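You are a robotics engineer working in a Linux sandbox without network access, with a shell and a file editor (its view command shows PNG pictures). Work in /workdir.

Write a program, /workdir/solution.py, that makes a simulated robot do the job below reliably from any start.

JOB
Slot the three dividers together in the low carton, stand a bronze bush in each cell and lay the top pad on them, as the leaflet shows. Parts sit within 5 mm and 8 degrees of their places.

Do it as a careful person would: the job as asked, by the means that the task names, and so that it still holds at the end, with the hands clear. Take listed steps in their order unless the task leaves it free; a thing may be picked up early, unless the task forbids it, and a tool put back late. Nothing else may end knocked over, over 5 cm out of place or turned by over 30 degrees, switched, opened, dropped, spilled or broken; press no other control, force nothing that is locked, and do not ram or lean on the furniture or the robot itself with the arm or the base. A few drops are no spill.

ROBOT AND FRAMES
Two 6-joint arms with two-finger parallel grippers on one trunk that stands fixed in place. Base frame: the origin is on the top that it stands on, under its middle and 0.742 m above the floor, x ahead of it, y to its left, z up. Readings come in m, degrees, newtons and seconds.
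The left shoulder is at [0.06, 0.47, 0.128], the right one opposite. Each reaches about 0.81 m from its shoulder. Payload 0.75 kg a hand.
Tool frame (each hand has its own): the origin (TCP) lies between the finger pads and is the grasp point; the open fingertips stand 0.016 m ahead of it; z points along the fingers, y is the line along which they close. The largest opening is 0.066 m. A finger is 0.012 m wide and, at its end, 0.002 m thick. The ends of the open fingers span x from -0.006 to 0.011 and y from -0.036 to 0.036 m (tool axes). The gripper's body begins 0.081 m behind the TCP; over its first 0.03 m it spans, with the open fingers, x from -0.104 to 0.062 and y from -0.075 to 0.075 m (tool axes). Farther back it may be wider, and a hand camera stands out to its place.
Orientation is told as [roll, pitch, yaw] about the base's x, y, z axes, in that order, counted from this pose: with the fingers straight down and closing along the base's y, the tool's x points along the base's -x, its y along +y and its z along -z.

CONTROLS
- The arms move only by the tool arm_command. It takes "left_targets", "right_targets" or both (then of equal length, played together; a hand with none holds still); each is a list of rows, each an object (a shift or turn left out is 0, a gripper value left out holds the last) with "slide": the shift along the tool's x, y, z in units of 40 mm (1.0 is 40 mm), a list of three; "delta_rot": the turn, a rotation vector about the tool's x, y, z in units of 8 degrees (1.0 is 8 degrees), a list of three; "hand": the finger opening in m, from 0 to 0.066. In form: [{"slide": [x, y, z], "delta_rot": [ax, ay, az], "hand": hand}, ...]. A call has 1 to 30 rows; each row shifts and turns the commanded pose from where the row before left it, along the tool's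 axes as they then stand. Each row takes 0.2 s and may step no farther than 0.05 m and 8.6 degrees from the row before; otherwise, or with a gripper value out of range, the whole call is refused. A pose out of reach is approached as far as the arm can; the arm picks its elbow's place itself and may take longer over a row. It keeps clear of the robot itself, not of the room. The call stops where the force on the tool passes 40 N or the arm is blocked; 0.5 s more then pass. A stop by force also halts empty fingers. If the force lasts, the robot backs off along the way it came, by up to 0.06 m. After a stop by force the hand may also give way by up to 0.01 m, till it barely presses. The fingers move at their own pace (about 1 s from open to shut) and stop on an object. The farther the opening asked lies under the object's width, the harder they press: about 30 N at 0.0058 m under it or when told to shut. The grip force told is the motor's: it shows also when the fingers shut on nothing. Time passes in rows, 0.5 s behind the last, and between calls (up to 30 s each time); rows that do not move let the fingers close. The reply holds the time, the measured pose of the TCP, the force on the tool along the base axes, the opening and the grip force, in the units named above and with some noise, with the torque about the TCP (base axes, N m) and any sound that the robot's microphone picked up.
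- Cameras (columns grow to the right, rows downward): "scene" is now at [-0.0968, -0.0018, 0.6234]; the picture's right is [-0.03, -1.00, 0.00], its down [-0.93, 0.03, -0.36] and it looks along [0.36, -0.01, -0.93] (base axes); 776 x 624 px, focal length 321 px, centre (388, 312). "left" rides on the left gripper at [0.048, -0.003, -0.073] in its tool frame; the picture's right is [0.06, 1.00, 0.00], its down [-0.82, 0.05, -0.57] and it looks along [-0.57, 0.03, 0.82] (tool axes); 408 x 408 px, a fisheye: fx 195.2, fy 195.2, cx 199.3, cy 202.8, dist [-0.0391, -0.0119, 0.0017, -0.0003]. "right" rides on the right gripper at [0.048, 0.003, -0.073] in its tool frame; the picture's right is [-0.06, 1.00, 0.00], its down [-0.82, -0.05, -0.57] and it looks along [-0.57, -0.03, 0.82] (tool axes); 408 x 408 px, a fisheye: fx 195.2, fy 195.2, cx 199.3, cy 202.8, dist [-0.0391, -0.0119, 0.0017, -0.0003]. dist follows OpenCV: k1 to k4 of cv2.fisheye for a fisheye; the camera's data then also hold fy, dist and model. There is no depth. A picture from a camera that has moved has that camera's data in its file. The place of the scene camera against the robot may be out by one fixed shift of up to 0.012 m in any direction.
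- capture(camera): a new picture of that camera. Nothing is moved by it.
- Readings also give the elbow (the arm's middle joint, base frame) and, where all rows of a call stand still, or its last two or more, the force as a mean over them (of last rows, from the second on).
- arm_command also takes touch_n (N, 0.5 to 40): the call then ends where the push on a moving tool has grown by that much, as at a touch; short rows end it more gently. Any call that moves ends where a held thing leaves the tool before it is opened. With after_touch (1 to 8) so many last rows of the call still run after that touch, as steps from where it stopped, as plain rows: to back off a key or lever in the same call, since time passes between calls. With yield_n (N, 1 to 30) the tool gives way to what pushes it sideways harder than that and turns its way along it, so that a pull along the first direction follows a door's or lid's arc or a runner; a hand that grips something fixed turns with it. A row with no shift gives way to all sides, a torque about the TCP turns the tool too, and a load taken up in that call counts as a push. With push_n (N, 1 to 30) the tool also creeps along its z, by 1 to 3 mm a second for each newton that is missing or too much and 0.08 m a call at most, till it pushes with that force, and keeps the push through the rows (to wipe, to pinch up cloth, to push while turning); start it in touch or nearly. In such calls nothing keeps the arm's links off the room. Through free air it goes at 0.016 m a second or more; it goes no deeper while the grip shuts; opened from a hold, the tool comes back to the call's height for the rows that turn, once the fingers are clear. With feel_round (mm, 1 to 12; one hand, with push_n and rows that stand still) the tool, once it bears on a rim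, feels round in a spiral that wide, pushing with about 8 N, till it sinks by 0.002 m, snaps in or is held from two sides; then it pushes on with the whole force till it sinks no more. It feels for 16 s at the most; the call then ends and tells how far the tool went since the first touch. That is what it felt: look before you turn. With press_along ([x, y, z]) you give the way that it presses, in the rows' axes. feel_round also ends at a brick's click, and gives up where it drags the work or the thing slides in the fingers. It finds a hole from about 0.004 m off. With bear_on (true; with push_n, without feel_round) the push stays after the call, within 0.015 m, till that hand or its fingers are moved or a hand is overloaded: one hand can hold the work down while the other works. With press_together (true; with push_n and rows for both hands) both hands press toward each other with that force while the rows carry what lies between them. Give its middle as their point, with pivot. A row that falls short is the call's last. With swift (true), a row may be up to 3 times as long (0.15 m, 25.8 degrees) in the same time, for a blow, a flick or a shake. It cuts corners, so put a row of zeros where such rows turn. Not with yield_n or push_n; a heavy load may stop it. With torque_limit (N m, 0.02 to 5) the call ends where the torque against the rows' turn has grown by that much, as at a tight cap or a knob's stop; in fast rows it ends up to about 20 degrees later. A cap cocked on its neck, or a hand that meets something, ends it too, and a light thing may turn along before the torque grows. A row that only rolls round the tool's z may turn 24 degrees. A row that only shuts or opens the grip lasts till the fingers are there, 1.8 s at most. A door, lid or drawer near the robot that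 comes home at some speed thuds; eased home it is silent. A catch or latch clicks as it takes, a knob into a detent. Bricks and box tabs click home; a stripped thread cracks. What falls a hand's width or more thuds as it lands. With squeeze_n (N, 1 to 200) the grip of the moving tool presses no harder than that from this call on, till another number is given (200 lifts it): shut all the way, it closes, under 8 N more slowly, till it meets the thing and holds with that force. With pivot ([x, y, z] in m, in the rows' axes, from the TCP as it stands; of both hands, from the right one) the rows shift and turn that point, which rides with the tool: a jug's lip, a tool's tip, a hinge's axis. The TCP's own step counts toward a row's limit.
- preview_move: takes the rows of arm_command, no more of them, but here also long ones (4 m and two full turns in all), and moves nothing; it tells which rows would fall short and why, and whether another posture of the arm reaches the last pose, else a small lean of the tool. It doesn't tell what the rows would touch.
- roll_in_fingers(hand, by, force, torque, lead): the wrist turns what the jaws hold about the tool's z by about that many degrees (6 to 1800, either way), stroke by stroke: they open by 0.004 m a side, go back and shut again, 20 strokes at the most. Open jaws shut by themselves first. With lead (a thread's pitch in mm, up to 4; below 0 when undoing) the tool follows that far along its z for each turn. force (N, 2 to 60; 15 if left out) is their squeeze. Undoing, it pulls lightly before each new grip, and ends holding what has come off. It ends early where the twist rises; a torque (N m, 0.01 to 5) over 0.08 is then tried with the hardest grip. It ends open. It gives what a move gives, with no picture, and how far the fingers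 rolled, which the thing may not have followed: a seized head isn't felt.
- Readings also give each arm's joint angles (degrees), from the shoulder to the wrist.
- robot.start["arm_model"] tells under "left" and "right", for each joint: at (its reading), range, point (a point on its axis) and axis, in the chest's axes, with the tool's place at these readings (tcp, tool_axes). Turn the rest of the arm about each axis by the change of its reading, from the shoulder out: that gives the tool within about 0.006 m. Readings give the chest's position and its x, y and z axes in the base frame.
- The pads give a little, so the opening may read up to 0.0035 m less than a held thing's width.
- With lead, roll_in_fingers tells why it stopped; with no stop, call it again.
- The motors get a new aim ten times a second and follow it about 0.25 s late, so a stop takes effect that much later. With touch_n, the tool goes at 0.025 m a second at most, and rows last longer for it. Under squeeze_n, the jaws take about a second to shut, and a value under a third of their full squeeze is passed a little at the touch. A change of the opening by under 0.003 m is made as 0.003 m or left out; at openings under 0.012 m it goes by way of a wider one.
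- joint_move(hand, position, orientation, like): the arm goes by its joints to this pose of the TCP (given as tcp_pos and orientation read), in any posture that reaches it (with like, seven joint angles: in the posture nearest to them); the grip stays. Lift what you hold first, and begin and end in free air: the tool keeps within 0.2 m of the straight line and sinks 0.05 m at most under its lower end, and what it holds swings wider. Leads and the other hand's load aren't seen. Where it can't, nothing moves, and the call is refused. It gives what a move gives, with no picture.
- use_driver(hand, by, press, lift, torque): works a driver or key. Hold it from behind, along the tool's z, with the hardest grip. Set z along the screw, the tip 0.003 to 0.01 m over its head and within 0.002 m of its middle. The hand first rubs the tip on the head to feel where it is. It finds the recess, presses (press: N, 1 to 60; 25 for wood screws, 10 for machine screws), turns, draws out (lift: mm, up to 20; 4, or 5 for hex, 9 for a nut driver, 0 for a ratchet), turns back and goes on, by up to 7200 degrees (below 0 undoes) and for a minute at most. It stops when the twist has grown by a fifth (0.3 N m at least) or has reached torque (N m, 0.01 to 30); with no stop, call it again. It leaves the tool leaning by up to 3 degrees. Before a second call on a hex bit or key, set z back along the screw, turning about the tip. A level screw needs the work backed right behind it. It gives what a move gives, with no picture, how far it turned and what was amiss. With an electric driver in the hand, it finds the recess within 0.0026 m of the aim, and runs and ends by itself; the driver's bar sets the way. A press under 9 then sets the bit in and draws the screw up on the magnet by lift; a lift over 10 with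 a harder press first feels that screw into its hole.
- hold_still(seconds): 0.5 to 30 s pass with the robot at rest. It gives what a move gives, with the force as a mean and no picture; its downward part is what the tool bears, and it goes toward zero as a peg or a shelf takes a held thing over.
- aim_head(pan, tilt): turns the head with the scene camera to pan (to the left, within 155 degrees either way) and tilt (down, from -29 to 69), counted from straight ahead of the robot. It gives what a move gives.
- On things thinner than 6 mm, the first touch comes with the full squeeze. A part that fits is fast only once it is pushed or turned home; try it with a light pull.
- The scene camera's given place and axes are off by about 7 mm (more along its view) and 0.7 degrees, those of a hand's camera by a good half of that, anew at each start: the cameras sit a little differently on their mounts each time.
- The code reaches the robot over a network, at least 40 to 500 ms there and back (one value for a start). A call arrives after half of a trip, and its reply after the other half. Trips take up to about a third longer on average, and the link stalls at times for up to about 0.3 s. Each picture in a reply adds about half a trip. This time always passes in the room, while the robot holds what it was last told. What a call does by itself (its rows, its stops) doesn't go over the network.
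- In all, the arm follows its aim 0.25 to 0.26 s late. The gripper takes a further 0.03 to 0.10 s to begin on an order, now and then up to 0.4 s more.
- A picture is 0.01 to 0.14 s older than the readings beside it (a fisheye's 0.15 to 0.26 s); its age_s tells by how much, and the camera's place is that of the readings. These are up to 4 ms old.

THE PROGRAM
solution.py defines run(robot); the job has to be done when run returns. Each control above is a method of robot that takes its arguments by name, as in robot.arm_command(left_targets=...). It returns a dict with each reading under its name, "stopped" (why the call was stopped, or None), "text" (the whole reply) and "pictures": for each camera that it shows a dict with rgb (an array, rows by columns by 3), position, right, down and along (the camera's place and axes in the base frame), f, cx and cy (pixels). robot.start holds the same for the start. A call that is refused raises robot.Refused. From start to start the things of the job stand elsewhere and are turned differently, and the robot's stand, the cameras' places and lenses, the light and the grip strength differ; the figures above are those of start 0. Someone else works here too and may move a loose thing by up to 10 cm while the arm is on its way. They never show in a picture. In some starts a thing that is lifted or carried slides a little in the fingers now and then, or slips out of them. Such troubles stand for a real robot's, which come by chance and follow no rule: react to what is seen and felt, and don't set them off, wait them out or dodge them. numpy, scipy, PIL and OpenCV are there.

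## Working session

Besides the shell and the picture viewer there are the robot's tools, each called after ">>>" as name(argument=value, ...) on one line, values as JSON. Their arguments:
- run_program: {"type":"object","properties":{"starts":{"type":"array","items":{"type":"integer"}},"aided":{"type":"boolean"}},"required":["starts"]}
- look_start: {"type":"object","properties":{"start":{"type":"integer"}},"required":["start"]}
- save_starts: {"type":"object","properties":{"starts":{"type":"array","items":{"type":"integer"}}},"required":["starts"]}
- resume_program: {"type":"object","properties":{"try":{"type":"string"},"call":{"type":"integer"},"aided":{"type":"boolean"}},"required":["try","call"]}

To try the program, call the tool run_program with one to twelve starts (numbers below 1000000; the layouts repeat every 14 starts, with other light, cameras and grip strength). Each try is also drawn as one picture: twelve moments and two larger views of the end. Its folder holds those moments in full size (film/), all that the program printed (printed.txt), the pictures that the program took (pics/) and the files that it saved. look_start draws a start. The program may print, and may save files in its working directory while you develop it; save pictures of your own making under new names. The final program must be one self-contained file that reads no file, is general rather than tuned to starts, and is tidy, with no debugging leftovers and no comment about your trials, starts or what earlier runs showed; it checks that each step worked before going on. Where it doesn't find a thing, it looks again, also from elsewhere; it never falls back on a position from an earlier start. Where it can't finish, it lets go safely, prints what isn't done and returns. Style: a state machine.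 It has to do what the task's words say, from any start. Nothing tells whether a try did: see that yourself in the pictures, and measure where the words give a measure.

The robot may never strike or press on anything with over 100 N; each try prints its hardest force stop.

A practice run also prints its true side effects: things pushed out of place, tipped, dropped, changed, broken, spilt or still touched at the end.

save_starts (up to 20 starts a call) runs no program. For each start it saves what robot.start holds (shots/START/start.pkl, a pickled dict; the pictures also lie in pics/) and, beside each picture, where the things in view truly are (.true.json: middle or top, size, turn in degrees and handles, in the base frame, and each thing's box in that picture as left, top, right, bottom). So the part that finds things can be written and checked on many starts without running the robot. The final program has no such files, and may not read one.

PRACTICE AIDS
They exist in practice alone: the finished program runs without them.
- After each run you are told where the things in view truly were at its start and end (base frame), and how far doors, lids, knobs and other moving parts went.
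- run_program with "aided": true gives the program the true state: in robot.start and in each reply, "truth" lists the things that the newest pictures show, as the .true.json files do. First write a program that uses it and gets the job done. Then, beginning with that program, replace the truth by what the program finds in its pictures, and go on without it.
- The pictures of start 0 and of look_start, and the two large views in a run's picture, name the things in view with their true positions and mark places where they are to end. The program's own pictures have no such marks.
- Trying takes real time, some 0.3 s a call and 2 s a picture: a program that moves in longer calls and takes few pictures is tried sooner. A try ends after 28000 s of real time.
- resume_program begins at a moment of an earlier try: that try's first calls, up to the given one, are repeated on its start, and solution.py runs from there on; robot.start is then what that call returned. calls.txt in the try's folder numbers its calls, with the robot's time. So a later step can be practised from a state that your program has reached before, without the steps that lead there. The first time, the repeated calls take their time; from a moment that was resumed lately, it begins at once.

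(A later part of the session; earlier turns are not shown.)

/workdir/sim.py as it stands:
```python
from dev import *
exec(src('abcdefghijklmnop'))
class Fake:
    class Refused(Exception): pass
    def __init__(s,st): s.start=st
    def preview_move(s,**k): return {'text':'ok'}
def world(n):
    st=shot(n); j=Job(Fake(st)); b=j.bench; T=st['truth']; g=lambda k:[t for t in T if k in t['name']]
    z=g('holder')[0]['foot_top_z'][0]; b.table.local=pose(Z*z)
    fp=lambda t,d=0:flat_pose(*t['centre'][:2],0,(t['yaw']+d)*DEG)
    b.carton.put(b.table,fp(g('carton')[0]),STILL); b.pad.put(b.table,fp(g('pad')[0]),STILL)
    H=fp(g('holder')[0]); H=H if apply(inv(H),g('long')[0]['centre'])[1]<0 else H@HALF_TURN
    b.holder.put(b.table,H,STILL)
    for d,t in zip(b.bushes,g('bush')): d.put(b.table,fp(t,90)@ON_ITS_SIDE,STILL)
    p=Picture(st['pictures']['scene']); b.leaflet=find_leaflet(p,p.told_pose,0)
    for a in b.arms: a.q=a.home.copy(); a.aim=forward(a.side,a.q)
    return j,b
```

>>> run_program(starts=[176,177,178,179,181,182,183,184,185,186,187,188], aided=true)

```text
start 176: the program ran to its end; ended at 2355 s after 1465 calls; force stops 0; side effects: none; picture: runs/024_start176/film.png
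truly, at the start (base frame, m): long divider middle [0.211, -0.321, 0.026], turned 55.0 degrees; short divider middle [0.178, -0.298, 0.026], turned 55.0 degrees; short divider middle [0.146, -0.275, 0.026], turned 55.0 degrees; bronze bush middle [-0.094, 0.332, 0.005], turned -131.0 degrees; bronze bush middle [0.229, 0.368, 0.005], turned 167.0 degrees; bronze bush middle [0.124, 0.303, 0.005], turned -103.0 degrees; bronze bush middle [0.187, 0.186, 0.005], turned 164.0 degrees; bronze bush middle [0.105, 0.198, 0.005], turned -144.0 degrees; bronze bush middle [0.161, 0.101, 0.005], turned 176.0 degrees; top pad middle [-0.1, 0.243, 0.003], turned -8.0 degrees; divider holder middle [0.178, -0.298, 0.002], turned 55.0 degrees; low carton middle [0.126, -0.016, 0.022], turned 91.0 degrees
truly, at the end (base frame, m): top pad middle [0.129, -0.014, 0.059], turned 91.0 degrees; divider holder middle [0.179, -0.298, 0.002], turned 55.0 degrees
Setback: the right arm did not get there: stopped in row 3 (right hand): the held thing left the tool; the com
Setback: something is in the way of the left hand.
Setback: the bush did not go home.
Done: the dividers, the bushes and the top pad are in the carton.
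cpu 295

start 177: the program ran to its end; ended at 1409 s after 897 calls; force stops 0; side effects: none; picture: runs/024_start177/film.png
truly, at the start (base frame, m): long divider middle [0.103, -0.276, 0.032], turned 93.0 degrees; short divider middle [0.063, -0.278, 0.032], turned 93.0 degrees; short divider middle [0.024, -0.28, 0.032], turned 93.0 degrees; bronze bush middle [0.066, -0.123, 0.011], turned 143.0 degrees; bronze bush middle [0.148, -0.165, 0.011], turned -16.0 degrees; bronze bush middle [0.15, 0.351, 0.011], turned -168.0 degrees; bronze bush middle [0.231, 0.248, 0.011], turned 101.0 degrees; bronze bush middle [-0.099, 0.164, 0.011], turned -65.0 degrees; bronze bush middle [0.139, 0.242, 0.011], turned -160.0 degrees; top pad middle [0.085, 0.15, 0.009], turned -3.0 degrees; low carton middle [0.126, 0.009, 0.028], turned 90.0 degrees; divider holder middle [0.063, -0.278, 0.008], turned 93.0 degrees
truly, at the end (base frame, m): top pad middle [0.127, 0.007, 0.065], turned 90.0 degrees; divider holder middle [0.063, -0.278, 0.008], turned 93.0 degrees
Done: the dividers, the bushes and the top pad are in the carton.
cpu 182

start 178: the program ran to its end; ended at 1618 s after 902 calls; force stops 0; side effects: none; picture: runs/024_start178/film.png
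truly, at the start (base frame, m): long divider middle [0.191, 0.283, 0.029], turned -109.0 degrees; short divider middle [0.228, 0.27, 0.029], turned -109.0 degrees; short divider middle [0.266, 0.258, 0.029], turned -109.0 degrees; bronze bush middle [0.122, -0.087, 0.008], turned 61.0 degrees; bronze bush middle [0.266, -0.002, 0.008], turned 3.0 degrees; bronze bush middle [-0.034, -0.108, 0.008], turned 82.0 degrees; bronze bush middle [0.011, -0.194, 0.008], turned -179.0 degrees; bronze bush middle [0.056, -0.328, 0.008], turned 101.0 degrees; bronze bush middle [0.204, -0.219, 0.008], turned 173.0 degrees; top pad middle [0.11, -0.23, 0.006], turned -80.0 degrees; leaflet middle [0.482, 0.145, 0.125], turned -86.0 degrees; divider holder middle [0.228, 0.27, 0.005], turned -109.0 degrees; low carton middle [0.142, 0.052, 0.025], turned -91.0 degrees
truly, at the end (base frame, m): top pad middle [0.142, 0.052, 0.062], turned -91.0 degrees; divider holder middle [0.226, 0.272, 0.005], turned -108.0 degrees; leaflet middle [0.482, 0.145, 0.125], turned -86.0 degrees
Done: the dividers, the bushes and the top pad are in the carton.
cpu 177

start 179: the program ran to its end; ended at 1682 s after 968 calls; force stops 0; side effects: none; picture: runs/024_start179/film.png
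truly, at the start (base frame, m): long divider middle [0.158, -0.259, 0.036], turned 80.0 degrees; short divider middle [0.119, -0.251, 0.036], turned 80.0 degrees; short divider middle [0.08, -0.244, 0.036], turned 80.0 degrees; bronze bush middle [0.315, 0.215, 0.015], turned -115.0 degrees; bronze bush middle [0.127, 0.242, 0.015], turned 74.0 degrees; bronze bush middle [0.21, 0.342, 0.015], turned -57.0 degrees; bronze bush middle [0.243, -0.063, 0.015], turned 18.0 degrees; bronze bush middle [0.187, 0.038, 0.015], turned 159.0 degrees; bronze bush middle [0.25, 0.103, 0.015], turned -130.0 degrees; top pad middle [-0.017, 0.13, 0.013], turned 42.0 degrees; low carton middle [0.103, -0.091, 0.032], turned 83.0 degrees; divider holder middle [0.119, -0.251, 0.012], turned 80.0 degrees
truly, at the end (base frame, m): long divider middle [0.102, -0.09, 0.029], turned 83.0 degrees; bronze bush middle [0.126, -0.055, 0.03], turned -68.0 degrees; bronze bush middle [0.088, -0.05, 0.03], turned 71.0 degrees; top pad middle [0.101, -0.092, 0.068], turned 83.0 degrees; divider holder middle [0.12, -0.251, 0.012], turned 79.0 degrees; low carton middle [0.103, -0.09, 0.031], turned 83.0 degrees
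Setback: the right arm did not get there: stopped in row 5 (right hand): the held thing left the tool; the com
Setback: the top pad caught on an edge.
Setback: the top pad caught on an edge.
Done: the dividers, the bushes and the top pad are in the carton.
cpu 189

start 181: the program ran to its end; ended at 1253 s after 861 calls; force stops 0; side effects: none; picture: runs/024_start181/film.png
truly, at the start (base frame, m): long divider middle [0.164, -0.182, 0.031], turned 113.0 degrees; short divider middle [0.127, -0.197, 0.031], turned 113.0 degrees; short divider middle [0.09, -0.213, 0.031], turned 113.0 degrees; bronze bush middle [0.134, 0.312, 0.01], turned -127.0 degrees; bronze bush middle [0.021, 0.301, 0.01], turned 158.0 degrees; bronze bush middle [0.226, 0.391, 0.01], turned 41.0 degrees; bronze bush middle [0.231, 0.101, 0.01], turned 12.0 degrees; bronze bush middle [0.254, 0.014, 0.01], turned 59.0 degrees; bronze bush middle [0.209, 0.29, 0.01], turned 50.0 degrees; top pad middle [0.058, 0.142, 0.008], turned 170.0 degrees; low carton middle [0.121, -0.028, 0.027], turned 84.0 degrees; divider holder middle [0.127, -0.197, 0.007], turned 113.0 degrees
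truly, at the end (base frame, m): top pad middle [0.12, -0.028, 0.064], turned 84.0 degrees; divider holder middle [0.127, -0.197, 0.007], turned 112.0 degrees
Done: the dividers, the bushes and the top pad are in the carton.
cpu 166

start 182: the program ran to its end; ended at 1547 s after 884 calls; force stops 0; side effects: none; picture: runs/024_start182/film.png
truly, at the start (base frame, m): long divider middle [0.148, -0.224, 0.027], turned 124.0 degrees; short divider middle [0.115, -0.247, 0.027], turned 124.0 degrees; short divider middle [0.082, -0.269, 0.027], turned 124.0 degrees; bronze bush middle [0.238, -0.059, 0.006], turned -15.0 degrees; bronze bush middle [0.156, 0.248, 0.006], turned -73.0 degrees; bronze bush middle [0.152, 0.324, 0.006], turned -128.0 degrees; bronze bush middle [0.229, 0.189, 0.006], turned 153.0 degrees; bronze bush middle [0.251, 0.073, 0.006], turned -118.0 degrees; bronze bush middle [0.024, 0.336, 0.006], turned -105.0 degrees; top pad middle [0.025, 0.128, 0.004], turned -129.0 degrees; low carton middle [0.132, -0.037, 0.023], turned 92.0 degrees; divider holder middle [0.115, -0.247, 0.003], turned 124.0 degrees
truly, at the end (base frame, m): bronze bush middle [0.115, -0.074, 0.022], turned -25.0 degrees; bronze bush middle [0.113, 0.002, 0.022], turned -67.0 degrees; top pad middle [0.135, -0.037, 0.06], turned 92.0 degrees; divider holder middle [0.115, -0.246, 0.003], turned 125.0 degrees
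Done: the dividers, the bushes and the top pad are in the carton.
cpu 169

start 183: the program ran to its end; ended at 1492 s after 897 calls; force stops 0; side effects: none; picture: runs/024_start183/film.png
truly, at the start (base frame, m): long divider middle [0.228, -0.104, 0.026], turned 100.0 degrees; short divider middle [0.188, -0.111, 0.026], turned 100.0 degrees; short divider middle [0.149, -0.117, 0.026], turned 100.0 degrees; bronze bush middle [0.301, -0.096, 0.005], turned 38.0 degrees; bronze bush middle [0.339, 0.18, 0.005], turned 105.0 degrees; bronze bush middle [0.011, 0.305, 0.005], turned -54.0 degrees; bronze bush middle [0.317, 0.024, 0.005], turned -33.0 degrees; bronze bush middle [0.254, 0.337, 0.005], turned -82.0 degrees; bronze bush middle [0.079, 0.199, 0.005], turned -160.0 degrees; top pad middle [0.218, 0.2, 0.003], turned 23.0 degrees; divider holder middle [0.188, -0.111, 0.002], turned 100.0 degrees; low carton middle [0.187, 0.061, 0.022], turned 92.0 degrees
truly, at the end (base frame, m): top pad middle [0.189, 0.063, 0.059], turned -88.0 degrees; divider holder middle [0.188, -0.111, 0.002], turned 99.0 degrees; low carton middle [0.187, 0.062, 0.022], turned 92.0 degrees
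Setback: the short divider caught on an edge.
Done: the dividers, the bushes and the top pad are in the carton.
cpu 179

start 184: the program ran to its end; ended at 1540 s after 899 calls; force stops 0; side effects: none; picture: runs/024_start184/film.png
truly, at the start (base frame, m): long divider middle [0.207, -0.189, 0.035], turned 88.0 degrees; short divider middle [0.167, -0.187, 0.035], turned 88.0 degrees; short divider middle [0.127, -0.186, 0.035], turned 88.0 degrees; bronze bush middle [0.219, 0.093, 0.014], turned -60.0 degrees; bronze bush middle [0.134, 0.276, 0.014], turned -60.0 degrees; bronze bush middle [0.293, 0.229, 0.014], turned 47.0 degrees; bronze bush middle [0.259, -0.083, 0.014], turned 49.0 degrees; bronze bush middle [0.146, 0.185, 0.014], turned -140.0 degrees; bronze bush middle [0.211, 0.267, 0.014], turned 99.0 degrees; top pad middle [-0.102, 0.31, 0.012], turned 126.0 degrees; divider holder middle [0.167, -0.187, 0.011], turned 88.0 degrees; low carton middle [0.115, 0.07, 0.031], turned 84.0 degrees
truly, at the end (base frame, m): top pad middle [0.115, 0.069, 0.068], turned 84.0 degrees; divider holder middle [0.167, -0.187, 0.011], turned 88.0 degrees
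Setback: the top pad did not go home.
Done: the dividers, the bushes and the top pad are in the carton.
cpu 159

start 185: the program ran to its end; ended at 1546 s after 1032 calls; force stops 0; side effects: none; picture: runs/024_start185/film.png
truly, at the start (base frame, m): long divider middle [0.253, -0.225, 0.035], turned 78.0 degrees; short divider middle [0.213, -0.217, 0.035], turned 78.0 degrees; short divider middle [0.174, -0.208, 0.035], turned 78.0 degrees; bronze bush middle [0.045, 0.089, 0.014], turned 154.0 degrees; bronze bush middle [0.326, 0.108, 0.014], turned -152.0 degrees; bronze bush middle [0.101, 0.194, 0.014], turned 155.0 degrees; bronze bush middle [0.207, -0.101, 0.014], turned 44.0 degrees; bronze bush middle [0.132, 0.271, 0.014], turned 105.0 degrees; bronze bush middle [0.241, 0.008, 0.014], turned -172.0 degrees; top pad middle [0.248, 0.25, 0.012], turned -19.0 degrees; low carton middle [0.14, 0.057, 0.031], turned 87.0 degrees; divider holder middle [0.213, -0.217, 0.011], turned 78.0 degrees
truly, at the end (base frame, m): top pad middle [0.141, 0.055, 0.068], turned -92.0 degrees; divider holder middle [0.213, -0.217, 0.011], turned 77.0 degrees
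Setback: the bush did not go home.
Done: the dividers, the bushes and the top pad are in the carton.
cpu 190

start 186: the program ran to its end; ended at 1373 s after 832 calls; force stops 0; side effects: none; picture: runs/024_start186/film.png
truly, at the start (base frame, m): long divider middle [0.283, -0.237, 0.032], turned 107.0 degrees; short divider middle [0.245, -0.249, 0.032], turned 107.0 degrees; short divider middle [0.206, -0.261, 0.032], turned 107.0 degrees; bronze bush middle [0.312, -0.104, 0.011], turned -87.0 degrees; bronze bush middle [0.259, 0.095, 0.011], turned 81.0 degrees; bronze bush middle [0.21, 0.321, 0.011], turned 18.0 degrees; bronze bush middle [0.299, -0.008, 0.011], turned 168.0 degrees; bronze bush middle [0.109, 0.164, 0.011], turned -26.0 degrees; bronze bush middle [0.201, 0.404, 0.011], turned -175.0 degrees; top pad middle [0.007, 0.158, 0.009], turned -110.0 degrees; divider holder middle [0.245, -0.249, 0.008], turned 107.0 degrees; low carton middle [0.171, -0.028, 0.028], turned 92.0 degrees
truly, at the end (base frame, m): top pad middle [0.172, -0.028, 0.065], turned -88.0 degrees; divider holder middle [0.243, -0.249, 0.008], turned 108.0 degrees
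Done: the dividers, the bushes and the top pad are in the carton.
cpu 156

start 187: the program ran to its end; ended at 1936 s after 1100 calls; force stops 0; side effects: none; picture: runs/024_start187/film.png
truly, at the start (base frame, m): long divider middle [0.097, -0.238, 0.035], turned 117.0 degrees; short divider middle [0.061, -0.256, 0.035], turned 117.0 degrees; short divider middle [0.025, -0.274, 0.035], turned 117.0 degrees; bronze bush middle [0.253, 0.135, 0.014], turned -84.0 degrees; bronze bush middle [0.203, 0.339, 0.014], turned 62.0 degrees; bronze bush middle [-0.019, 0.298, 0.014], turned 159.0 degrees; bronze bush middle [0.13, 0.259, 0.014], turned -61.0 degrees; bronze bush middle [0.257, -0.072, 0.014], turned -91.0 degrees; bronze bush middle [0.216, 0.05, 0.014], turned 41.0 degrees; top pad middle [0.103, 0.13, 0.012], turned -160.0 degrees; low carton middle [0.124, -0.011, 0.031], turned 86.0 degrees; divider holder middle [0.061, -0.256, 0.011], turned 117.0 degrees
truly, at the end (base frame, m): top pad middle [0.124, -0.01, 0.068], turned 86.0 degrees; divider holder middle [0.061, -0.257, 0.011], turned 117.0 degrees
Setback: the bush is not in its place.
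Setback: the bush is not seen in the fingers.
Done: the dividers, the bushes and the top pad are in the carton.
cpu 213

start 188: the program ran to its end; ended at 1453 s after 857 calls; force stops 0; side effects: none; picture: runs/024_start188/film.png
truly, at the start (base frame, m): long divider middle [0.212, -0.182, 0.027], turned 104.0 degrees; short divider middle [0.173, -0.192, 0.027], turned 104.0 degrees; short divider middle [0.135, -0.201, 0.027], turned 104.0 degrees; bronze bush middle [0.279, 0.078, 0.006], turned 23.0 degrees; bronze bush middle [0.191, 0.279, 0.006], turned -178.0 degrees; bronze bush middle [0.205, 0.386, 0.006], turned -43.0 degrees; bronze bush middle [0.234, 0.19, 0.006], turned 146.0 degrees; bronze bush middle [0.071, 0.086, 0.006], turned 170.0 degrees; bronze bush middle [0.261, -0.008, 0.006], turned 101.0 degrees; top pad middle [0.004, 0.14, 0.004], turned 106.0 degrees; divider holder middle [0.173, -0.192, 0.003], turned 104.0 degrees; low carton middle [0.128, -0.017, 0.023], turned 91.0 degrees
truly, at the end (base frame, m): top pad middle [0.13, -0.016, 0.06], turned 91.0 degrees; divider holder middle [0.171, -0.192, 0.003], turned 104.0 degrees
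Setback: the top pad is no longer where it was.
Done: the dividers, the bushes and the top pad are in the carton.
cpu 178
```

```bash
cd /workdir; python3 t43.py 024; python3 t44.py 024 | tail -30; cat t43.py
```

```text
024_start176 T b6:2.8/0/0 l1:1.4/1/0 s2:1.0/0/2 t1:1.4/0/0 | B b6:1.6/0/1 l1:0.2/2/1 s2:1.0/0/1 t1:1.2/0/1 | righted 7 setb 3 hunts 1
024_start177 T b6:1.2/0/0 l1:0.0/1/0 s2:0.0/1/1 t1:2.2/0/0 | B b6:1.8/0/1 l1:0.7/0/0 s2:1.1/0/1 t1:1.4/0/0 | righted 0 setb 0 hunts 1
024_start178 T b6:4.5/0/0 l1:1.0/0/0 s2:1.0/4/1 t1:1.0/0/0 | B b6:3.1/0/1 l1:0.5/0/0 s2:0.7/3/0 t1:0.7/0/0 | righted 0 setb 0 hunts 0
024_start179 T b6:2.9/0/0 l1:1.0/0/0 s2:1.0/3/1 t1:2.8/0/0 | B b6:2.3/0/0 l1:0.2/0/0 s2:0.4/3/0 t1:1.7/0/0 | righted 0 setb 3 hunts 1
024_start181 T b6:2.1/0/0 l1:0.0/1/0 s2:0.0/1/1 t1:0.0/0/0 | B b6:2.0/0/1 l1:0.7/1/0 s2:0.4/1/1 t1:0.8/0/0 | righted 1 setb 0 hunts 0
024_start182 T b6:1.5/0/0 l1:0.0/0/0 s2:1.0/0/1 t1:2.2/0/0 | B b6:0.9/0/1 l1:0.6/0/0 s2:0.9/0/1 t1:2.0/0/0 | righted 0 setb 0 hunts 0
024_start183 T b6:3.3/0/0 l1:1.4/0/0 s2:1.4/0/0 t1:2.2/0/0 | B b6:2.2/0/1 l1:1.1/0/0 s2:0.8/0/1 t1:1.4/0/0 | righted 0 setb 1 hunts 0
024_start184 T b6:2.5/0/0 l1:0.0/0/0 s2:1.4/2/0 t1:2.0/0/0 | B b6:1.9/0/1 l1:1.0/0/0 s2:1.5/2/1 t1:0.7/0/0 | righted 0 setb 1 hunts 0
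024_start185 T b6:2.4/0/0 l1:1.0/0/0 s2:1.4/1/0 t1:0.0/0/0 | B b6:2.0/0/1 l1:1.0/1/0 s2:1.0/1/1 t1:0.1/0/0 | righted 2 setb 1 hunts 0
024_start186 T b6:2.4/0/0 l1:1.0/0/0 s2:1.4/5/1 t1:1.0/0/0 | B b6:2.1/0/0 l1:0.6/0/0 s2:0.8/5/1 t1:1.1/0/1 | righted 0 setb 0 hunts 0
024_start187 T b6:3.0/0/0 l1:1.4/2/0 s2:1.4/1/0 t1:1.4/0/0 | B b6:1.6/0/1 l1:0.5/2/0 s2:0.7/1/0 t1:0.1/0/0 | righted 3 setb 2 hunts 1
024_start188 T b6:1.7/0/0 l1:1.0/0/2 s2:1.4/0/0 t1:1.0/0/0 | B b6:1.5/0/1 l1:1.2/0/1 s2:1.2/0/0 t1:1.3/0/1 | righted 0 setb 1 hunts 0
024_start176 246 [-0.1  3.5  4.4  0.   4.2 -0.6 -1.4  0.7  8.3 -0.8]
# final errors from TRUE / BELIEF lines
import glob,re,sys,numpy as np
def errs(line):
    out={}
    for n,x,y,z,yaw,t in re.findall(r'(long |short|bronz|bush|top p)\((\S+) (\S+) (\S+) y(\S+) t(\S+)\)',line):
        x,y,z,yaw,t=map(float,(x,y,z,yaw,t)); n=n[0]
        d={'l':np.hypot(x,y),'t':np.hypot(x,y),'s':np.hypot(abs(x)-19,y),'b':np.hypot(min(abs(x),abs(abs(x)-38.4)),abs(y)-19.4)}[n]
        out.setdefault(n,[]).append((d,abs(yaw),min(t,180-t)))
    return ' '.join(f"{n}{len(v)}:{np.max(v,0)[0]:.1f}/{np.max(v,0)[1]:.0f}/{np.max(v,0)[2]:.0f}" for n,v in sorted(out.items()))
for p in sys.argv[1:]:
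  for d in sorted(glob.glob(f'runs/{p}*/dev.txt')):
    L=open(d).read().split('\n'); T=[l for l in L if l.startswith('   TRUE ')]; B=[l for l in L if l.startswith('   BELIEF')]
    print(d[5:-8],'T',errs(T[-1]) if T else '','| B',errs(B[-1]) if B else '','| righted',sum('from carton' in l for l in L),'setb',sum(l.startswith('Setback') for l in L),'hunts',sum(l.endswith('] hunt') for l in L))Traceback (most recent call last):
  File "/workdir/t44.py", line 13, in <module>
    C0=[f for f in F[:i] if f['name']=='carton' and f['cam']==x['cam']][-1]['pose']; C1=post[0]['pose']
                                                                                        ~~~~^^^
IndexError: list index out of range
```

```bash
cd /workdir && for s in 179 184; do echo == $s; grep -n -B22 -A3 'Setback: the top' runs/024_start$s/dev.txt | cut -c1-170 | head -70; done
```

```text
== 179
636-   hold usual [-0.  0. 19.] points [ 0.3  0.  -0.9] closes [0. 1. 0.] opening 0.026000000000000002 from table
637-[1530s c876] pick left top pad [-20. 128.   1.] [-95.  -6. 124. -23.  47.  53.] 0.0661
638-   f344 left top pad@table ok s0.93 n120 chi8 3.3 -1.4 1.7 0.1 0.3 0.7
639-   f345 left top pad@table ok s0.87 n145 chi1 -0.1 0.0 0.3 0.1 0.1 -0.1
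640-   settle 2 True [-1.8  0.   1. ] 0.3
641-   f346 left top pad@table ok s0.76 n150 chi2 -0.3 0.2 -0.3 -0.1 -0.2 0.1
642-   settle 1 True [ 0.2 -0.8  0.3] 0.4
643-   grip 0.0029 33.2
644-[1549s c890] carry left top pad [-18. 128.  78.] [-94.  -6. 124. -22.  48.  52.] 0.0029
645-   f347 left top pad@left ok s0.70 n119 chi2 0.0 0.3 0.8 0.4 -1.2 0.2
646-[1563s c895] enter left top pad [ 96. -94.  85.] [-84.  31.  69. -10.  61.  14.] 0.0029
647-   f348 right carton@table ok s0.71 n89 chi1 -0.5 0.1 -0.5 -0.1 0.1 -0.0
648-   f349 left carton@table ok s0.78 n102 chi2 1.1 -0.0 -0.3 -0.0 -0.2 0.0
649-   f350 right top pad@left ok s0.67 n78 chi3 0.5 0.2 -1.8 -0.4 2.2 -0.1
650-   f351 left top pad@left ok s0.63 n120 chi6 -1.6 -0.0 0.8 -0.1 -0.9 -0.1
651-   lower 26..15 -6.0 -2.7 2.5 | -4.0 -2.2 3.8 | -3.6 -2.9 3.3 | -2.3 -2.3 2.9 | -0.4 -0.8 2.0
652-   f352 right carton@table ok s0.68 n83 chi0 0.2 0.1 -0.0 -0.0 -0.0 -0.1
653-   f353 left carton@table ok s0.80 n101 chi0 0.0 -0.1 0.0 -0.0 -0.1 0.0
654-   f354 right top pad@left ok s0.65 n77 chi4 1.1 0.0 -0.8 -0.2 1.0 -0.0
655-   f355 left top pad@left ok s0.69 n121 chi5 -1.3 -0.2 1.0 -0.2 -0.3 0.0
656-   settle 1 True [ 0.2 -0.2  1.8] 0.2
657-   lower 12..3 -0.3 -0.8 2.2 | -0.2 -1.5 5.1 | 0.1 -2.3 3.9 | 0.1 -2.3 3.9
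658:Setback: the top pad caught on an edge.
659-[1582s c909] recover
660-[1594s c914] carry left top pad [103. -92. 111.] [-83.  28.  69.  -9.  62.  14.] 0.0029
661-   f356 left top pad@left ok s0.78 n119 chi2 1.5 -0.0 -0.1 0.1 -2.9 -0.2
662-[1603s c919] enter left top pad [100. -89.  80.] [-84.  31.  69.  -8.  62.  14.] 0.0029
663-   f357 right carton@table ok s0.70 n88 chi1 -0.5 -0.0 -0.4 -0.0 0.1 -0.0
664-   f358 left carton@table ok s0.72 n100 chi1 -0.5 0.0 -0.0 -0.0 0.1 0.1
665-   f359 right top pad@left ok s0.64 n77 chi2 0.8 0.1 -0.9 -0.2 1.3 -0.1
666-   f360 left top pad@left ok s0.73 n119 chi10 -1.1 0.1 0.6 0.1 -0.7 0.0
667-   lower 26..15 -4.0 -1.2 0.9 | -2.1 -1.0 2.4 | -1.7 -0.4 -0.9
668-   f361 right carton@table ok s0.68 n82 chi0 0.2 0.1 0.0 -0.0 -0.0 -0.1
669-   f362 left carton@table ok s0.76 n154 chi5 -0.5 0.4 -0.1 -0.0 -0.1 -0.1
670-   f363 right top pad@left ok s0.66 n76 chi1 0.6 0.0 -0.5 -0.1 0.3 -0.0
671-   f364 left top pad@left ok s0.66 n119 chi7 -1.1 -0.3 1.5 -0.2 -0.2 0.1
672-   settle 2 True [-0.1 -1.   2.4] 0.2
673-   lower 12..3 -1.0 -1.7 2.2 | -0.4 -3.6 4.0 | -0.7 -3.4 4.0 | -1.1 -2.5 3.4
674:Setback: the top pad caught on an edge.
675-[1619s c932] recover
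676-[1631s c937] carry left top pad [103. -92. 110.] [-83.  29.  67.  -8.  65.  13.] 0.0029
677-   f365 left top pad@left ok s0.83 n118 chi2 1.4 0.1 -0.6 0.1 -3.6 -0.1
== 184
599-   settle 1 True [ 1.  -0.4 -0.7] 0.1
600-   grip 0.0028 33.2
601-[1452s c844] carry left top pad [-92. 313.  73.] [-135.  -18.  135.    1.   60.  -86.] 0.0028
602-   f329 left top pad@left ok s0.89 n83 chi0 0.3 0.1 -0.6 0.0 -0.0 -0.0
603-[1465s c849] enter left top pad [126.  73.  79.] [-83.  13.  97.   1.  67.   7.] 0.0028
604-   f330 right carton@table ok s0.67 n85 chi3 -1.4 -0.3 -0.8 -0.2 0.2 -0.1
605-   f331 left carton@table ok s0.87 n81 chi1 -0.0 0.0 -0.2 -0.0 0.0 0.2
606-   f332 right top pad@left ok s0.65 n80 chi1 0.2 0.2 -0.8 -0.4 0.5 -0.1
607-   f333 left top pad@left ok s0.83 n83 chi2 -0.2 0.2 0.6 0.1 -0.3 -0.0
608-   lower 26..15 2.1 -2.1 -0.6 | 1.4 -2.1 1.1 | 0.3 -2.2 -0.3
609-   f334 right carton@table ok s0.70 n81 chi1 0.2 -0.1 0.1 -0.0 -0.0 -0.1
610-   f335 left carton@table ok s0.84 n106 chi4 -0.3 0.1 -0.6 -0.0 -0.0 0.1
611-   f336 right top pad@left ok s0.65 n76 chi0 -0.1 0.1 0.1 -0.1 0.2 -0.0
612-   f337 left top pad@left ok s0.70 n81 chi1 0.1 0.1 0.4 0.1 -0.2 -0.0
613-   settle 1 True [ 0.2 -1.1  1.1] 0.2
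614-   lower 12..3 0.3 -2.0 0.6 | 0.5 -2.1 3.9 | 0.5 -2.5 3.7 | 0.5 -2.5 2.4
615-[1479s c861] insert
616-   lower 1..-1 0.5 -2.5 5.9
617-   f338 right carton@table ok s0.66 n103 chi5 -0.2 -0.2 -0.4 0.1 0.0 -0.1
618-   f339 left carton@table ok s0.90 n158 chi9 -0.7 0.1 -0.4 -0.1 -0.1 0.0
619-   f340 right top pad@left ok s0.81 n54 chi1 0.9 0.0 -0.2 -0.0 -1.8 0.0
620-   f341 left top pad@left ok s0.88 n81 chi2 -0.3 -0.1 0.2 -0.1 -0.2 0.0
621:Setback: the top pad did not go home.
622-[1480s c864] recover
623-[1493s c869] carry left top pad [124.  73. 106.] [-84.  11.  95.   1.  71.   7.] 0.0028
624-   f342 left top pad@left ok s0.89 n81 chi0 0.2 -0.0 0.3 -0.1 -0.5 0.0
```

```bash
cd /workdir && grep -n -E 'Setback|TRUE|BELIEF|from carton' runs/024_start176/dev.txt | cut -c1-250 | tail -42; grep -n -B14 -A2 'Setback: some' runs/024_start176/dev.txt | cut -c1-170
```

```text
71:Setback: the right arm did not get there: stopped in row 3 (right hand): the held thing left the tool; the commanded pose is now the measured one.
134:   BELIEF long (-0.4 -1.1 6.8 y0 t1) short(-20.3 -0.2 6.4 y-0 t0)
135:   TRUE long (-1 0 30 y0 t0) short(-20 0 30 y0 t0)
188:   BELIEF long (-0.7 -0.8 6.9 y0 t1) short(17.9 -0.1 6.4 y0 t0) short(-20.4 -0.5 6.4 y-0 t0)
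189:   TRUE long (-1 -1 30 y0 t0) short(18 -0 30 y0 t0) short(-20 -1 30 y-1 t0)
256:   BELIEF long (-0.8 -0.5 7.0 y0 t1) short(18.1 -0.3 6.6 y0 t0) short(-20.1 -0.3 6.6 y-0 t0) bush(0.1 -21.2 30.9 y0 t0)
257:   TRUE long (-1 0 30 y0 t0) short(18 1 30 y0 t0) short(-20 0 30 y0 t0) bronz(1 -20 31 y-0 t180)
325:   BELIEF long (-0.1 -0.4 7.1 y0 t0) short(19.4 0.1 6.9 y0 t1) short(-18.6 -0.2 6.8 y-0 t0) bush(-38.7 -19.8 30.9 y0 t0) bush(0.3 -21.1 30.9 y0 t0)
326:   TRUE long (1 -0 30 y0 t0) short(20 1 30 y0 t3) short(-18 0 30 y0 t3) bronz(-38 -19 31 y-0 t0) bronz(1 -21 31 y-0 t180)
392:   BELIEF long (0.6 -0.5 7.1 y0 t0) short(19.9 0.2 7.0 y0 t1) short(-18.6 -0.2 6.8 y0 t1) bush(-38.6 -19.8 30.9 y0 t0) bush(39.8 -20.2 30.6 y-0 t1) bush(0.3 -21.1 30.9 y0 t0)
393:   TRUE long (1 -0 30 y0 t0) short(20 1 30 y0 t2) short(-18 0 30 y0 t2) bronz(-37 -19 31 y-0 t0) bronz(1 -21 31 y-0 t180) bronz(41 -20 31 y0 t180)
460:   BELIEF long (0.7 -0.6 7.1 y0 t1) short(19.8 0.0 7.0 y-4 t1) short(-18.6 0.2 6.9 y-0 t1) bush(3.4 19.9 30.8 y0 t0) bush(-38.6 -19.7 30.9 y0 t0) bush(39.8 -20.1 30.6 y-0 t1) bush(0.3 -21.1 30.9 y0 t0)
461:   TRUE long (1 -0 30 y0 t0) short(20 1 30 y-5 t0) short(-18 0 30 y0 t3) bronz(-37 -19 31 y-0 t0) bronz(1 -20 31 y-0 t180) bronz(41 -20 31 y0 t180) bronz(4 21 31 y-0 t180)
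509:Setback: something is in the way of the left hand.
557:Setback: the bush did not go home.
565:   hold MAKESHIFT [ 0. 12. 29.] points [ 0.  0. -1.] closes [0. 1. 0.] opening 0.0095 from carton
590:   hold MAKESHIFT [ 0. 12. 29.] points [ 0.  0. -1.] closes [0. 1. 0.] opening 0.0095 from carton
616:   hold usual [-18.   0.  42.] points [ 0.  0. -1.] closes [0. 1. 0.] opening 0.02 from carton
641:   BELIEF long (1.1 -1.0 7.2 y-2 t0) short(20.0 -0.9 7.2 y-11 t0) short(-18.1 -0.1 6.1 y-0 t0) bush(3.4 19.9 30.8 y0 t0) bush(39.8 -20.1 30.6 y-0 t1)
642:   TRUE long (0 -1 30 y-1 t0) short(19 -1 30 y-11 t0) short(-18 -1 30 y0 t0) bronz(40 -20 31 y0 t180) bronz(5 19 31 y-0 t180)
645:   hold MAKESHIFT [ 0. 12. 29.] points [ 0.  0. -1.] closes [0. 1. 0.] opening 0.0095 from carton
671:   hold usual [-18.   0.  42.] points [ 0.  0. -1.] closes [0. 1. 0.] opening 0.02 from carton
696:   BELIEF long (0.9 -0.4 7.1 y-3 t1) short(19.4 -0.9 6.2 y-0 t0) short(-18.7 -0.5 6.4 y-1 t0) bush(39.8 -20.1 30.6 y-0 t1)
697:   TRUE
750:   BELIEF long (0.6 -0.5 7.1 y-3 t0) short(19.4 -0.7 6.6 y0 t0) short(-18.4 -0.7 6.5 y-0 t0) bush(39.8 -20.1 30.6 y-0 t1) bush(0.0 -19.9 30.6 y0 t1)
751:   TRUE
804:   BELIEF long (0.8 -0.6 7.2 y-3 t0) short(19.9 -0.5 6.8 y0 t1) short(-17.9 -0.4 6.7 y-0 t0) bush(-37.8 -18.5 30.9 y0 t0) bush(39.8 -20.1 30.6 y-0 t1) bush(0.0 -19.9 30.6 y0 t1)
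805:   TRUE
858:   BELIEF long (0.8 -0.7 7.2 y-3 t1) short(20.2 -0.6 6.8 y-8 t0) short(-18.1 -0.3 6.9 y-1 t0) bush(2.5 19.5 30.9 y0 t0) bush(-37.8 -18.5 31.0 y0 t0) bush(39.8 -20.1 30.6 y-0 t1) bush(0.0 -19.8 30.6 y0 t1)
859:   TRUE long (1 -0 30 y-3 t0) short(20 -1 30 y-9 t0) short(-18 0 30 y0 t0) bronz(1 -19 31 y-0 t180) bronz(-37 -17 31 y-0 t180) bronz(41 -20 31 y0 t180) bronz(3 20 31 y0 t180)
862:   hold MAKESHIFT [ 0. 12. 29.] points [ 0.  0. -1.] closes [0. 1. 0.] opening 0.0095 from carton
887:   hold usual [-18.   0.  42.] points [ 0.  0. -1.] closes [0. 1. 0.] opening 0.02 from carton
912:   BELIEF long (0.3 -0.1 7.2 y-1 t1) short(18.9 -1.1 6.2 y0 t0) short(-19.1 0.8 6.9 y-0 t1) bush(-37.8 -18.5 31.0 y0 t0) bush(39.8 -20.1 30.6 y-0 t1) bush(0.0 -19.8 30.6 y0 t1)
913:   TRUE
966:   BELIEF long (0.0 -0.1 7.2 y-1 t1) short(18.5 -1.0 6.4 y0 t0) short(-19.3 0.8 6.9 y-0 t1) bush(-0.7 19.1 30.9 y-0 t0) bush(-37.8 -18.5 31.0 y0 t0) bush(39.8 -20.1 30.6 y-0 t1) bush(0.0 -19.8 30.6 y0 t1)
967:   TRUE long (0 1 30 y-1 t0) short(18 -0 30 y0 t1) short(-19 1 30 y0 t2) bronz(-0 -19 31 y-0 t180) bronz(-37 -17 31 y-0 t180) bronz(40 -20 31 y0 t180) bronz(-1 19 31 y-0 t180)
1019:   BELIEF long (0.2 -0.1 7.2 y-1 t1) short(18.4 -0.6 6.6 y0 t1) short(-19.2 0.8 7.0 y-0 t1) bush(-0.7 19.1 30.9 y-0 t0) bush(-38.7 19.6 30.9 y0 t1) bush(-37.8 -18.5 31.0 y0 t0) bush(39.8 -20.1 30.6 y-0 t1) bush(0.1 -19.8 30.6 y0 t1)
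1020:   TRUE long (0 1 30 y-1 t0) short(18 -0 30 y0 t1) short(-19 1 30 y0 t2) bronz(-39 20 31 y-0 t0) bronz(-0 -19 31 y-0 t180) bronz(-37 -17 31 y-0 t180) bronz(40 -20 31 y0 t180) bronz(-1 19 31 y-0 t180)
1086:   BELIEF long (0.1 -0.2 7.1 y-2 t1) short(18.3 -0.6 6.9 y0 t1) short(-19.3 0.8 7.0 y-0 t1) bush(-0.7 19.1 30.9 y-0 t0) bush(-38.7 19.6 30.9 y0 t1) bush(-37.8 -18.5 31.0 y0 t0) bush(39.3 19.2 31.1 y0 t1) bush(39.8 -20.1 30.6 y-0 t1) bush(0.1 -19
1087:   TRUE long (0 1 30 y-2 t0) short(18 -0 30 y0 t1) short(-19 1 30 y0 t2) bronz(-38 20 31 y-0 t0) bronz(-0 -19 31 y-0 t180) bronz(-37 -17 31 y-0 t180) bronz(40 -20 31 y0 t180) bronz(-1 19 31 y-0 t180) bronz(39 20 31 y0 t180)
1123:   BELIEF top p(0.9 -0.8 57.2 y-0 t1) long (0.1 -0.2 7.1 y-2 t1) short(18.2 -0.6 6.9 y0 t1) short(-19.3 0.8 7.0 y-0 t1) bush(-0.7 19.1 30.9 y-0 t0) bush(-38.7 19.6 30.9 y0 t1) bush(-37.8 -18.5 31.0 y0 t0) bush(39.3 19.2 31.1 y0 t1) bush(39.8 -20
1124:   TRUE long (-1 1 30 y-1 t0) short(18 -0 30 y0 t1) short(-19 1 30 y0 t2) bronz(-39 20 31 y-0 t0) bronz(-0 -19 31 y-0 t180) bronz(-37 -17 31 y-0 t180) bronz(40 -20 31 y0 t180) bronz(-1 19 31 y-0 t180) bronz(38 20 31 y0 t180) top p(1 -1 69 y0 t0)
495-   lower 76..65 1.7 3.1 -6.3 | 0.8 2.3 -5.6 | 0.7 2.3 -3.7
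496-   f270 right carton@table ok s0.69 n99 chi0 0.1 -0.1 -0.0 0.0 -0.0 -0.0
497-   f271 left carton@table ok s0.86 n158 chi1 0.2 0.1 0.1 0.0 -0.0 0.1
498-   f272 right bush@left ok s0.65 n41 chi0 0.1 0.1 0.1 0.0 0.2 0.0
499-   f273 left bush@left ok s0.60 n57 chi1 0.1 -0.1 0.1 -0.1 -0.4 0.0
500-   inhand top [  3.  -12.1   9.1] axis [ 1.  -1.2] w 0.0053
501-   settle 1 True [ 1.   0.9 -0. ] 0.3
502-   lower 62..53 0.7 3.0 -3.6 | 0.8 1.7 -1.4
503-[1153s c710] insert
504-   f274 right carton@table ok s0.68 n98 chi0 0.0 -0.0 -0.0 0.0 -0.0 -0.0
505-   f275 left carton@table ok s0.83 n190 chi1 -0.1 -0.2 0.1 -0.0 -0.0 0.0
506-   f276 right bush@left ok s0.64 n34 chi0 -0.1 0.1 0.0 -0.0 0.2 0.0
507-   f277 left bush@left ok s0.63 n54 chi0 0.0 -0.0 0.0 0.1 -0.6 -0.0
508-   inhand top [  3.2 -12.2   9. ] axis [ 0.6 -1.2] w 0.0053
509:Setback: something is in the way of the left hand.
510-[1159s c716] recover
511-[1176s c722] carry left bush [103. -35.  94.] [-85.  36.  57.   5.  89. -34.] 0.0053
```

```bash
cd /workdir && sed -n '425,459p;511,560p' runs/024_start176/dev.txt | grep -v ' carton@' | cut -c1-230; sed -n '822,858p' runs/024_start176/dev.txt | grep -v ' carton@' | cut -c1-230
```

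```text
   f234 left bush@left ok s0.55 n58 chi1 -0.3 -0.2 -0.1 -0.1 -0.3 0.0
   inhand top [  3.9 -12.2   8.7] axis [ 0.1 -1.1] w 0.0048
   lower 76..65 2.0 1.0 -1.3 | 1.6 0.6 -0.6 | 1.4 0.1 0.8
   f237 right bush@left ok s0.63 n37 chi1 0.2 0.1 -1.0 0.0 0.3 0.0
   f238 left bush@left ok s0.60 n60 chi1 -0.3 -0.0 0.1 0.1 0.2 0.0
   inhand top [  3.7 -12.3   9.5] axis [ 0.6 -1. ] w 0.0048
   settle 4 True [ 0.1  0.1 -1.8] 0.2
   lower 62..53 0.2 2.1 -1.3 | 0.1 1.0 -1.9
[994s c613] insert
   f241 right bush@left ok s0.66 n33 chi0 -0.1 0.0 -0.4 0.0 0.9 0.0
   f242 left bush@left ok s0.56 n60 chi1 0.1 0.0 0.1 0.1 -0.7 -0.0
   inhand top [  3.6 -12.3   9.8] axis [ 0.7 -0.9] w 0.0048
   settle 5 True [-0.8  0.9 -0.6] 0.3
   lower 51..10 -1.0 2.2 -2.3 | 0.5 -0.0 -0.4 | -0.1 2.6 -2.1 | 0.2 0.2 -2.1 | -0.0 2.2 -1.4 | -0.1 2.8 -2.0 | 0.4 1.2 -0.6 | -1.9 2.7 -2.5 | -1.1 2.3 -1.2
   f245 right bush@left ok s0.80 n19 chi0 0.3 0.0 0.2 -0.0 0.3 0.0
   f246 left bush@left ok s0.55 n36 chi1 -0.6 0.0 -0.4 -0.0 0.3 0.0
   inhand top [  3.7 -12.3   9.8] axis [ 1.3 -1. ] w 0.0048
[1010s c632] release
[1018s c636] check
   f248 right bush@carton NO s0.55 n17 chi4 -2.8 0.5 0.1 -0.2 -0.6 -0.0
   f250 left bush@carton ok s0.94 n48 chi6 -2.8 2.0 -0.3 -0.3 -0.1 -0.0
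   f251 right long divider@carton ok s0.80 n25 chi0 0.1 0.1 -0.0 -0.1 -0.1 -0.3
   f252 left long divider@carton ok s0.80 n64 chi0 0.1 -0.1 0.0 -0.1 -0.1 0.2
   f253 right short divider@carton NO s0.63 n14 chi1 -0.0 0.2 0.1 0.0 0.2 -3.0
   f254 left short divider@carton ok s0.85 n39 chi2 0.2 -0.1 0.1 0.4 0.2 -4.5
   f255 right short divider@carton ok s0.92 n13 chi0 -0.0 0.3 0.1 -0.1 0.0 -0.0
   f256 left short divider@carton ok s0.88 n33 chi1 -0.4 -0.3 0.1 -0.0 -0.3 -0.4
[1176s c722] carry left bush [103. -35.  94.] [-85.  36.  57.   5.  89. -34.] 0.0053
   f278 left bush@left ok s0.54 n59 chi1 -1.5 -0.1 0.1 -0.2 3.1 0.1
   inhand top [  3.3 -12.2   8.9] axis [ 3.7 -1.3] w 0.0053
[1192s c728] enter left bush [107. -36.  96.] [-85.  34.  62.   7.  84. -35.] 0.0053
   f281 right long divider@carton ok s0.83 n17 chi0 -0.0 -0.0 0.0 -0.0 -0.0 0.2
   f282 left long divider@carton ok s0.82 n45 chi0 0.1 -0.0 0.1 -0.0 0.1 -0.3
   f283 left short divider@carton ok s0.88 n38 chi0 0.2 -0.0 0.0 -0.0 0.0 0.0
   f284 left short divider@carton ok s0.84 n38 chi4 0.5 -0.0 0.1 0.3 0.3 -8.4
   f285 right bush@left ok s0.61 n40 chi0 0.9 0.0 -0.1 -0.0 -0.8 -0.0
   f286 left bush@left ok s0.58 n58 chi3 0.5 -0.0 0.2 -0.0 -1.5 -0.0
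   inhand top [  3.  -12.2   9. ] axis [ 1.4 -1.3] w 0.0053
   lower 76..65 -1.3 4.5 -3.6 | -1.1 2.1 -3.4 | 0.2 1.1 0.3
   f289 right long divider@carton ok s0.81 n15 chi0 0.0 -0.0 0.0 -0.0 -0.0 0.3
   f290 left long divider@carton ok s0.80 n48 chi0 -0.1 -0.2 0.1 -0.0 -0.0 -0.3
   f291 left short divider@carton ok s0.89 n39 chi0 0.1 -0.0 0.0 0.0 -0.1 -0.0
   f292 left short divider@carton ok s0.84 n40 chi1 0.4 -0.2 0.1 0.1 -0.0 -0.1
   f293 right bush@left ok s0.63 n42 chi0 0.5 0.1 0.1 -0.0 -0.5 -0.0
   f294 left bush@left ok s0.61 n57 chi1 -0.3 0.0 -0.0 -0.0 0.0 -0.0
   inhand top [  3.1 -12.1   8.7] axis [ 0.9 -1.3] w 0.005
   settle 1 True [-1.   0.1  0.6] 0.4
   lower 62..53 -1.1 2.3 -3.9 | -1.1 1.4 -1.9
[1201s c738] insert
   f297 right long divider@carton ok s0.81 n14 chi0 0.0 -0.0 0.0 -0.0 -0.0 0.4
   f298 left long divider@carton ok s0.82 n52 chi0 0.1 -0.1 0.1 -0.1 0.0 -0.4
   f299 left short divider@carton ok s0.90 n42 chi0 0.1 -0.1 0.0 0.1 -0.0 0.0
   f300 left short divider@carton ok s0.80 n38 chi0 0.0 -0.0 0.0 -0.0 0.0 -0.2
   f301 right bush@left ok s0.62 n34 chi0 -0.2 0.0 0.3 -0.0 0.5 0.0
   f302 left bush@left ok s0.57 n56 chi1 -0.0 -0.1 0.1 -0.0 -0.6 -0.0
   inhand top [  3.2 -12.1   8.3] axis [ 0.9 -1.4] w 0.005
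   settle 9 False [-0.1  3.4 -4. ] 0.7
   lower 51..10 0.6 1.0 -2.1 | 0.4 2.0 -1.7 | 0.5 2.3 -1.9 | 0.5 3.3 -3.7 | 0.4 1.8 -1.5 | 0.3 4.3 -5.0 | 0.3 0.8 -0.5 | 0.1 3.9 -4.1 | 0.1 3.2 -2.1
   f305 right long divider@carton ok s0.81 n13 chi0 -0.0 -0.0 -0.0 -0.0 0.0 0.4
   f306 left long divider@carton ok s0.83 n59 chi0 0.1 -0.0 0.1 -0.2 -0.1 -0.3
   f307 left short divider@carton ok s0.90 n55 chi0 -0.2 0.0 0.1 0.2 -0.2 0.0
   f308 left short divider@carton ok s0.87 n26 chi0 -0.2 -0.0 0.0 -0.1 -0.0 0.4
   f309 right bush@left ok s0.86 n19 chi0 0.4 -0.0 -0.1 0.0 0.3 0.0
   f310 left bush@left ok s0.55 n37 chi2 -0.2 0.1 -0.7 -0.0 -0.3 -0.0
   inhand top [  3.1 -12.1   9.1] axis [ 0.9 -1.4] w 0.005
Setback: the bush did not go home.
[1224s c761] recover
[1244s c767] carry left bush [104. -35.  98.] [-85.  36.  57.   6.  89. -35.] 0.005
[1244s c767] lay_aside
   f452 right bush@left ok s0.68 n35 chi0 -0.6 0.1 -0.9 0.0 -0.1 0.0
   f453 left bush@left ok s0.53 n57 chi1 0.2 -0.1 0.4 0.0 0.3 0.0
   inhand top [  3.  -12.1  10.3] axis [-0.4 -1. ] w 0.0048
   lower 76..65 0.1 2.6 -2.0 | 0.2 0.6 -0.7 | 0.0 2.0 -1.8
   f456 right bush@left ok s0.66 n36 chi0 -0.5 0.1 0.2 0.0 0.8 0.0
   f457 left bush@left ok s0.57 n56 chi1 0.3 0.0 0.2 0.1 -0.4 -0.0
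   inhand top [  3.1 -12.1   9.8] axis [-0.1 -0.9] w 0.0048
   settle 4 True [-0.6  1.5 -1.1] 0.4
   lower 62..53 -0.3 1.8 -1.9 | 0.4 -0.4 -0.4
[1789s c1104] insert
   f460 right bush@left ok s0.66 n33 chi0 -0.3 0.1 0.2 0.0 1.0 0.0
   f461 left bush@left ok s0.52 n57 chi2 0.3 0.0 0.0 0.1 -1.1 -0.0
   inhand top [  3.3 -12.1   9.6] axis [-0.2 -0.8] w 0.0048
   settle 0 True [ 0.5  0.6 -0.1] 0.2
   lower 51..10 -1.1 1.8 -1.7 | 0.1 2.6 -2.2 | -0.1 2.1 -2.2 | 0.1 1.8 -2.3 | 0.3 0.3 0.7 | -0.1 2.4 -2.5 | 0.0 0.1 0.1 | -0.3 2.9 -2.8 | -0.7 3.1 -2.3 | -0.3 0.6 -0.1
   f464 right bush@left ok s0.72 n18 chi0 0.2 0.0 0.3 -0.0 0.4 0.0
   f465 left bush@left ok s0.47 n38 chi1 -0.2 0.1 -0.5 -0.0 0.1 -0.0
   inhand top [  3.2 -12.    9.8] axis [ 0.3 -0.8] w 0.0048
[1802s c1119] release
[1811s c1123] check
   f467 right bush@carton NO s0.60 n17 chi3 -2.3 0.6 0.1 -0.3 -0.5 -0.0
   f469 left bush@carton ok s0.92 n52 chi3 -2.0 1.7 -0.1 -0.4 0.1 -0.0
   f470 right long divider@carton ok s0.79 n24 chi0 0.1 0.0 0.0 -0.1 -0.0 0.0
   f471 left long divider@carton ok s0.83 n62 chi0 -0.0 -0.1 0.0 -0.1 0.0 -0.1
   f472 right short divider@carton NO s0.60 n14 chi0 0.0 0.1 0.1 0.0 0.1 -2.0
   f473 left short divider@carton ok s0.82 n40 chi3 0.1 0.3 0.0 0.4 -0.0 -8.3
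   f474 right short divider@carton ok s0.92 n13 chi0 -0.0 -0.2 0.1 0.0 0.0 0.5
   f475 left short divider@carton ok s0.86 n35 chi0 0.1 0.4 0.1 -0.1 0.0 -0.5
   BELIEF long (0.8 -0.7 7.2 y-3 t1) short(20.2 -0.6 6.8 y-8 t0) short(-18.1 -0.3 6.9 y-1 t0) bush(2.5 19.5 30.9 y0 t0) bush(-37.8 -18.5 31.0 y0 t0) bush(39.8 -20.1 30.6 y-0 t1) bush(0.0 -19.8 30.6 y0 t1)
```

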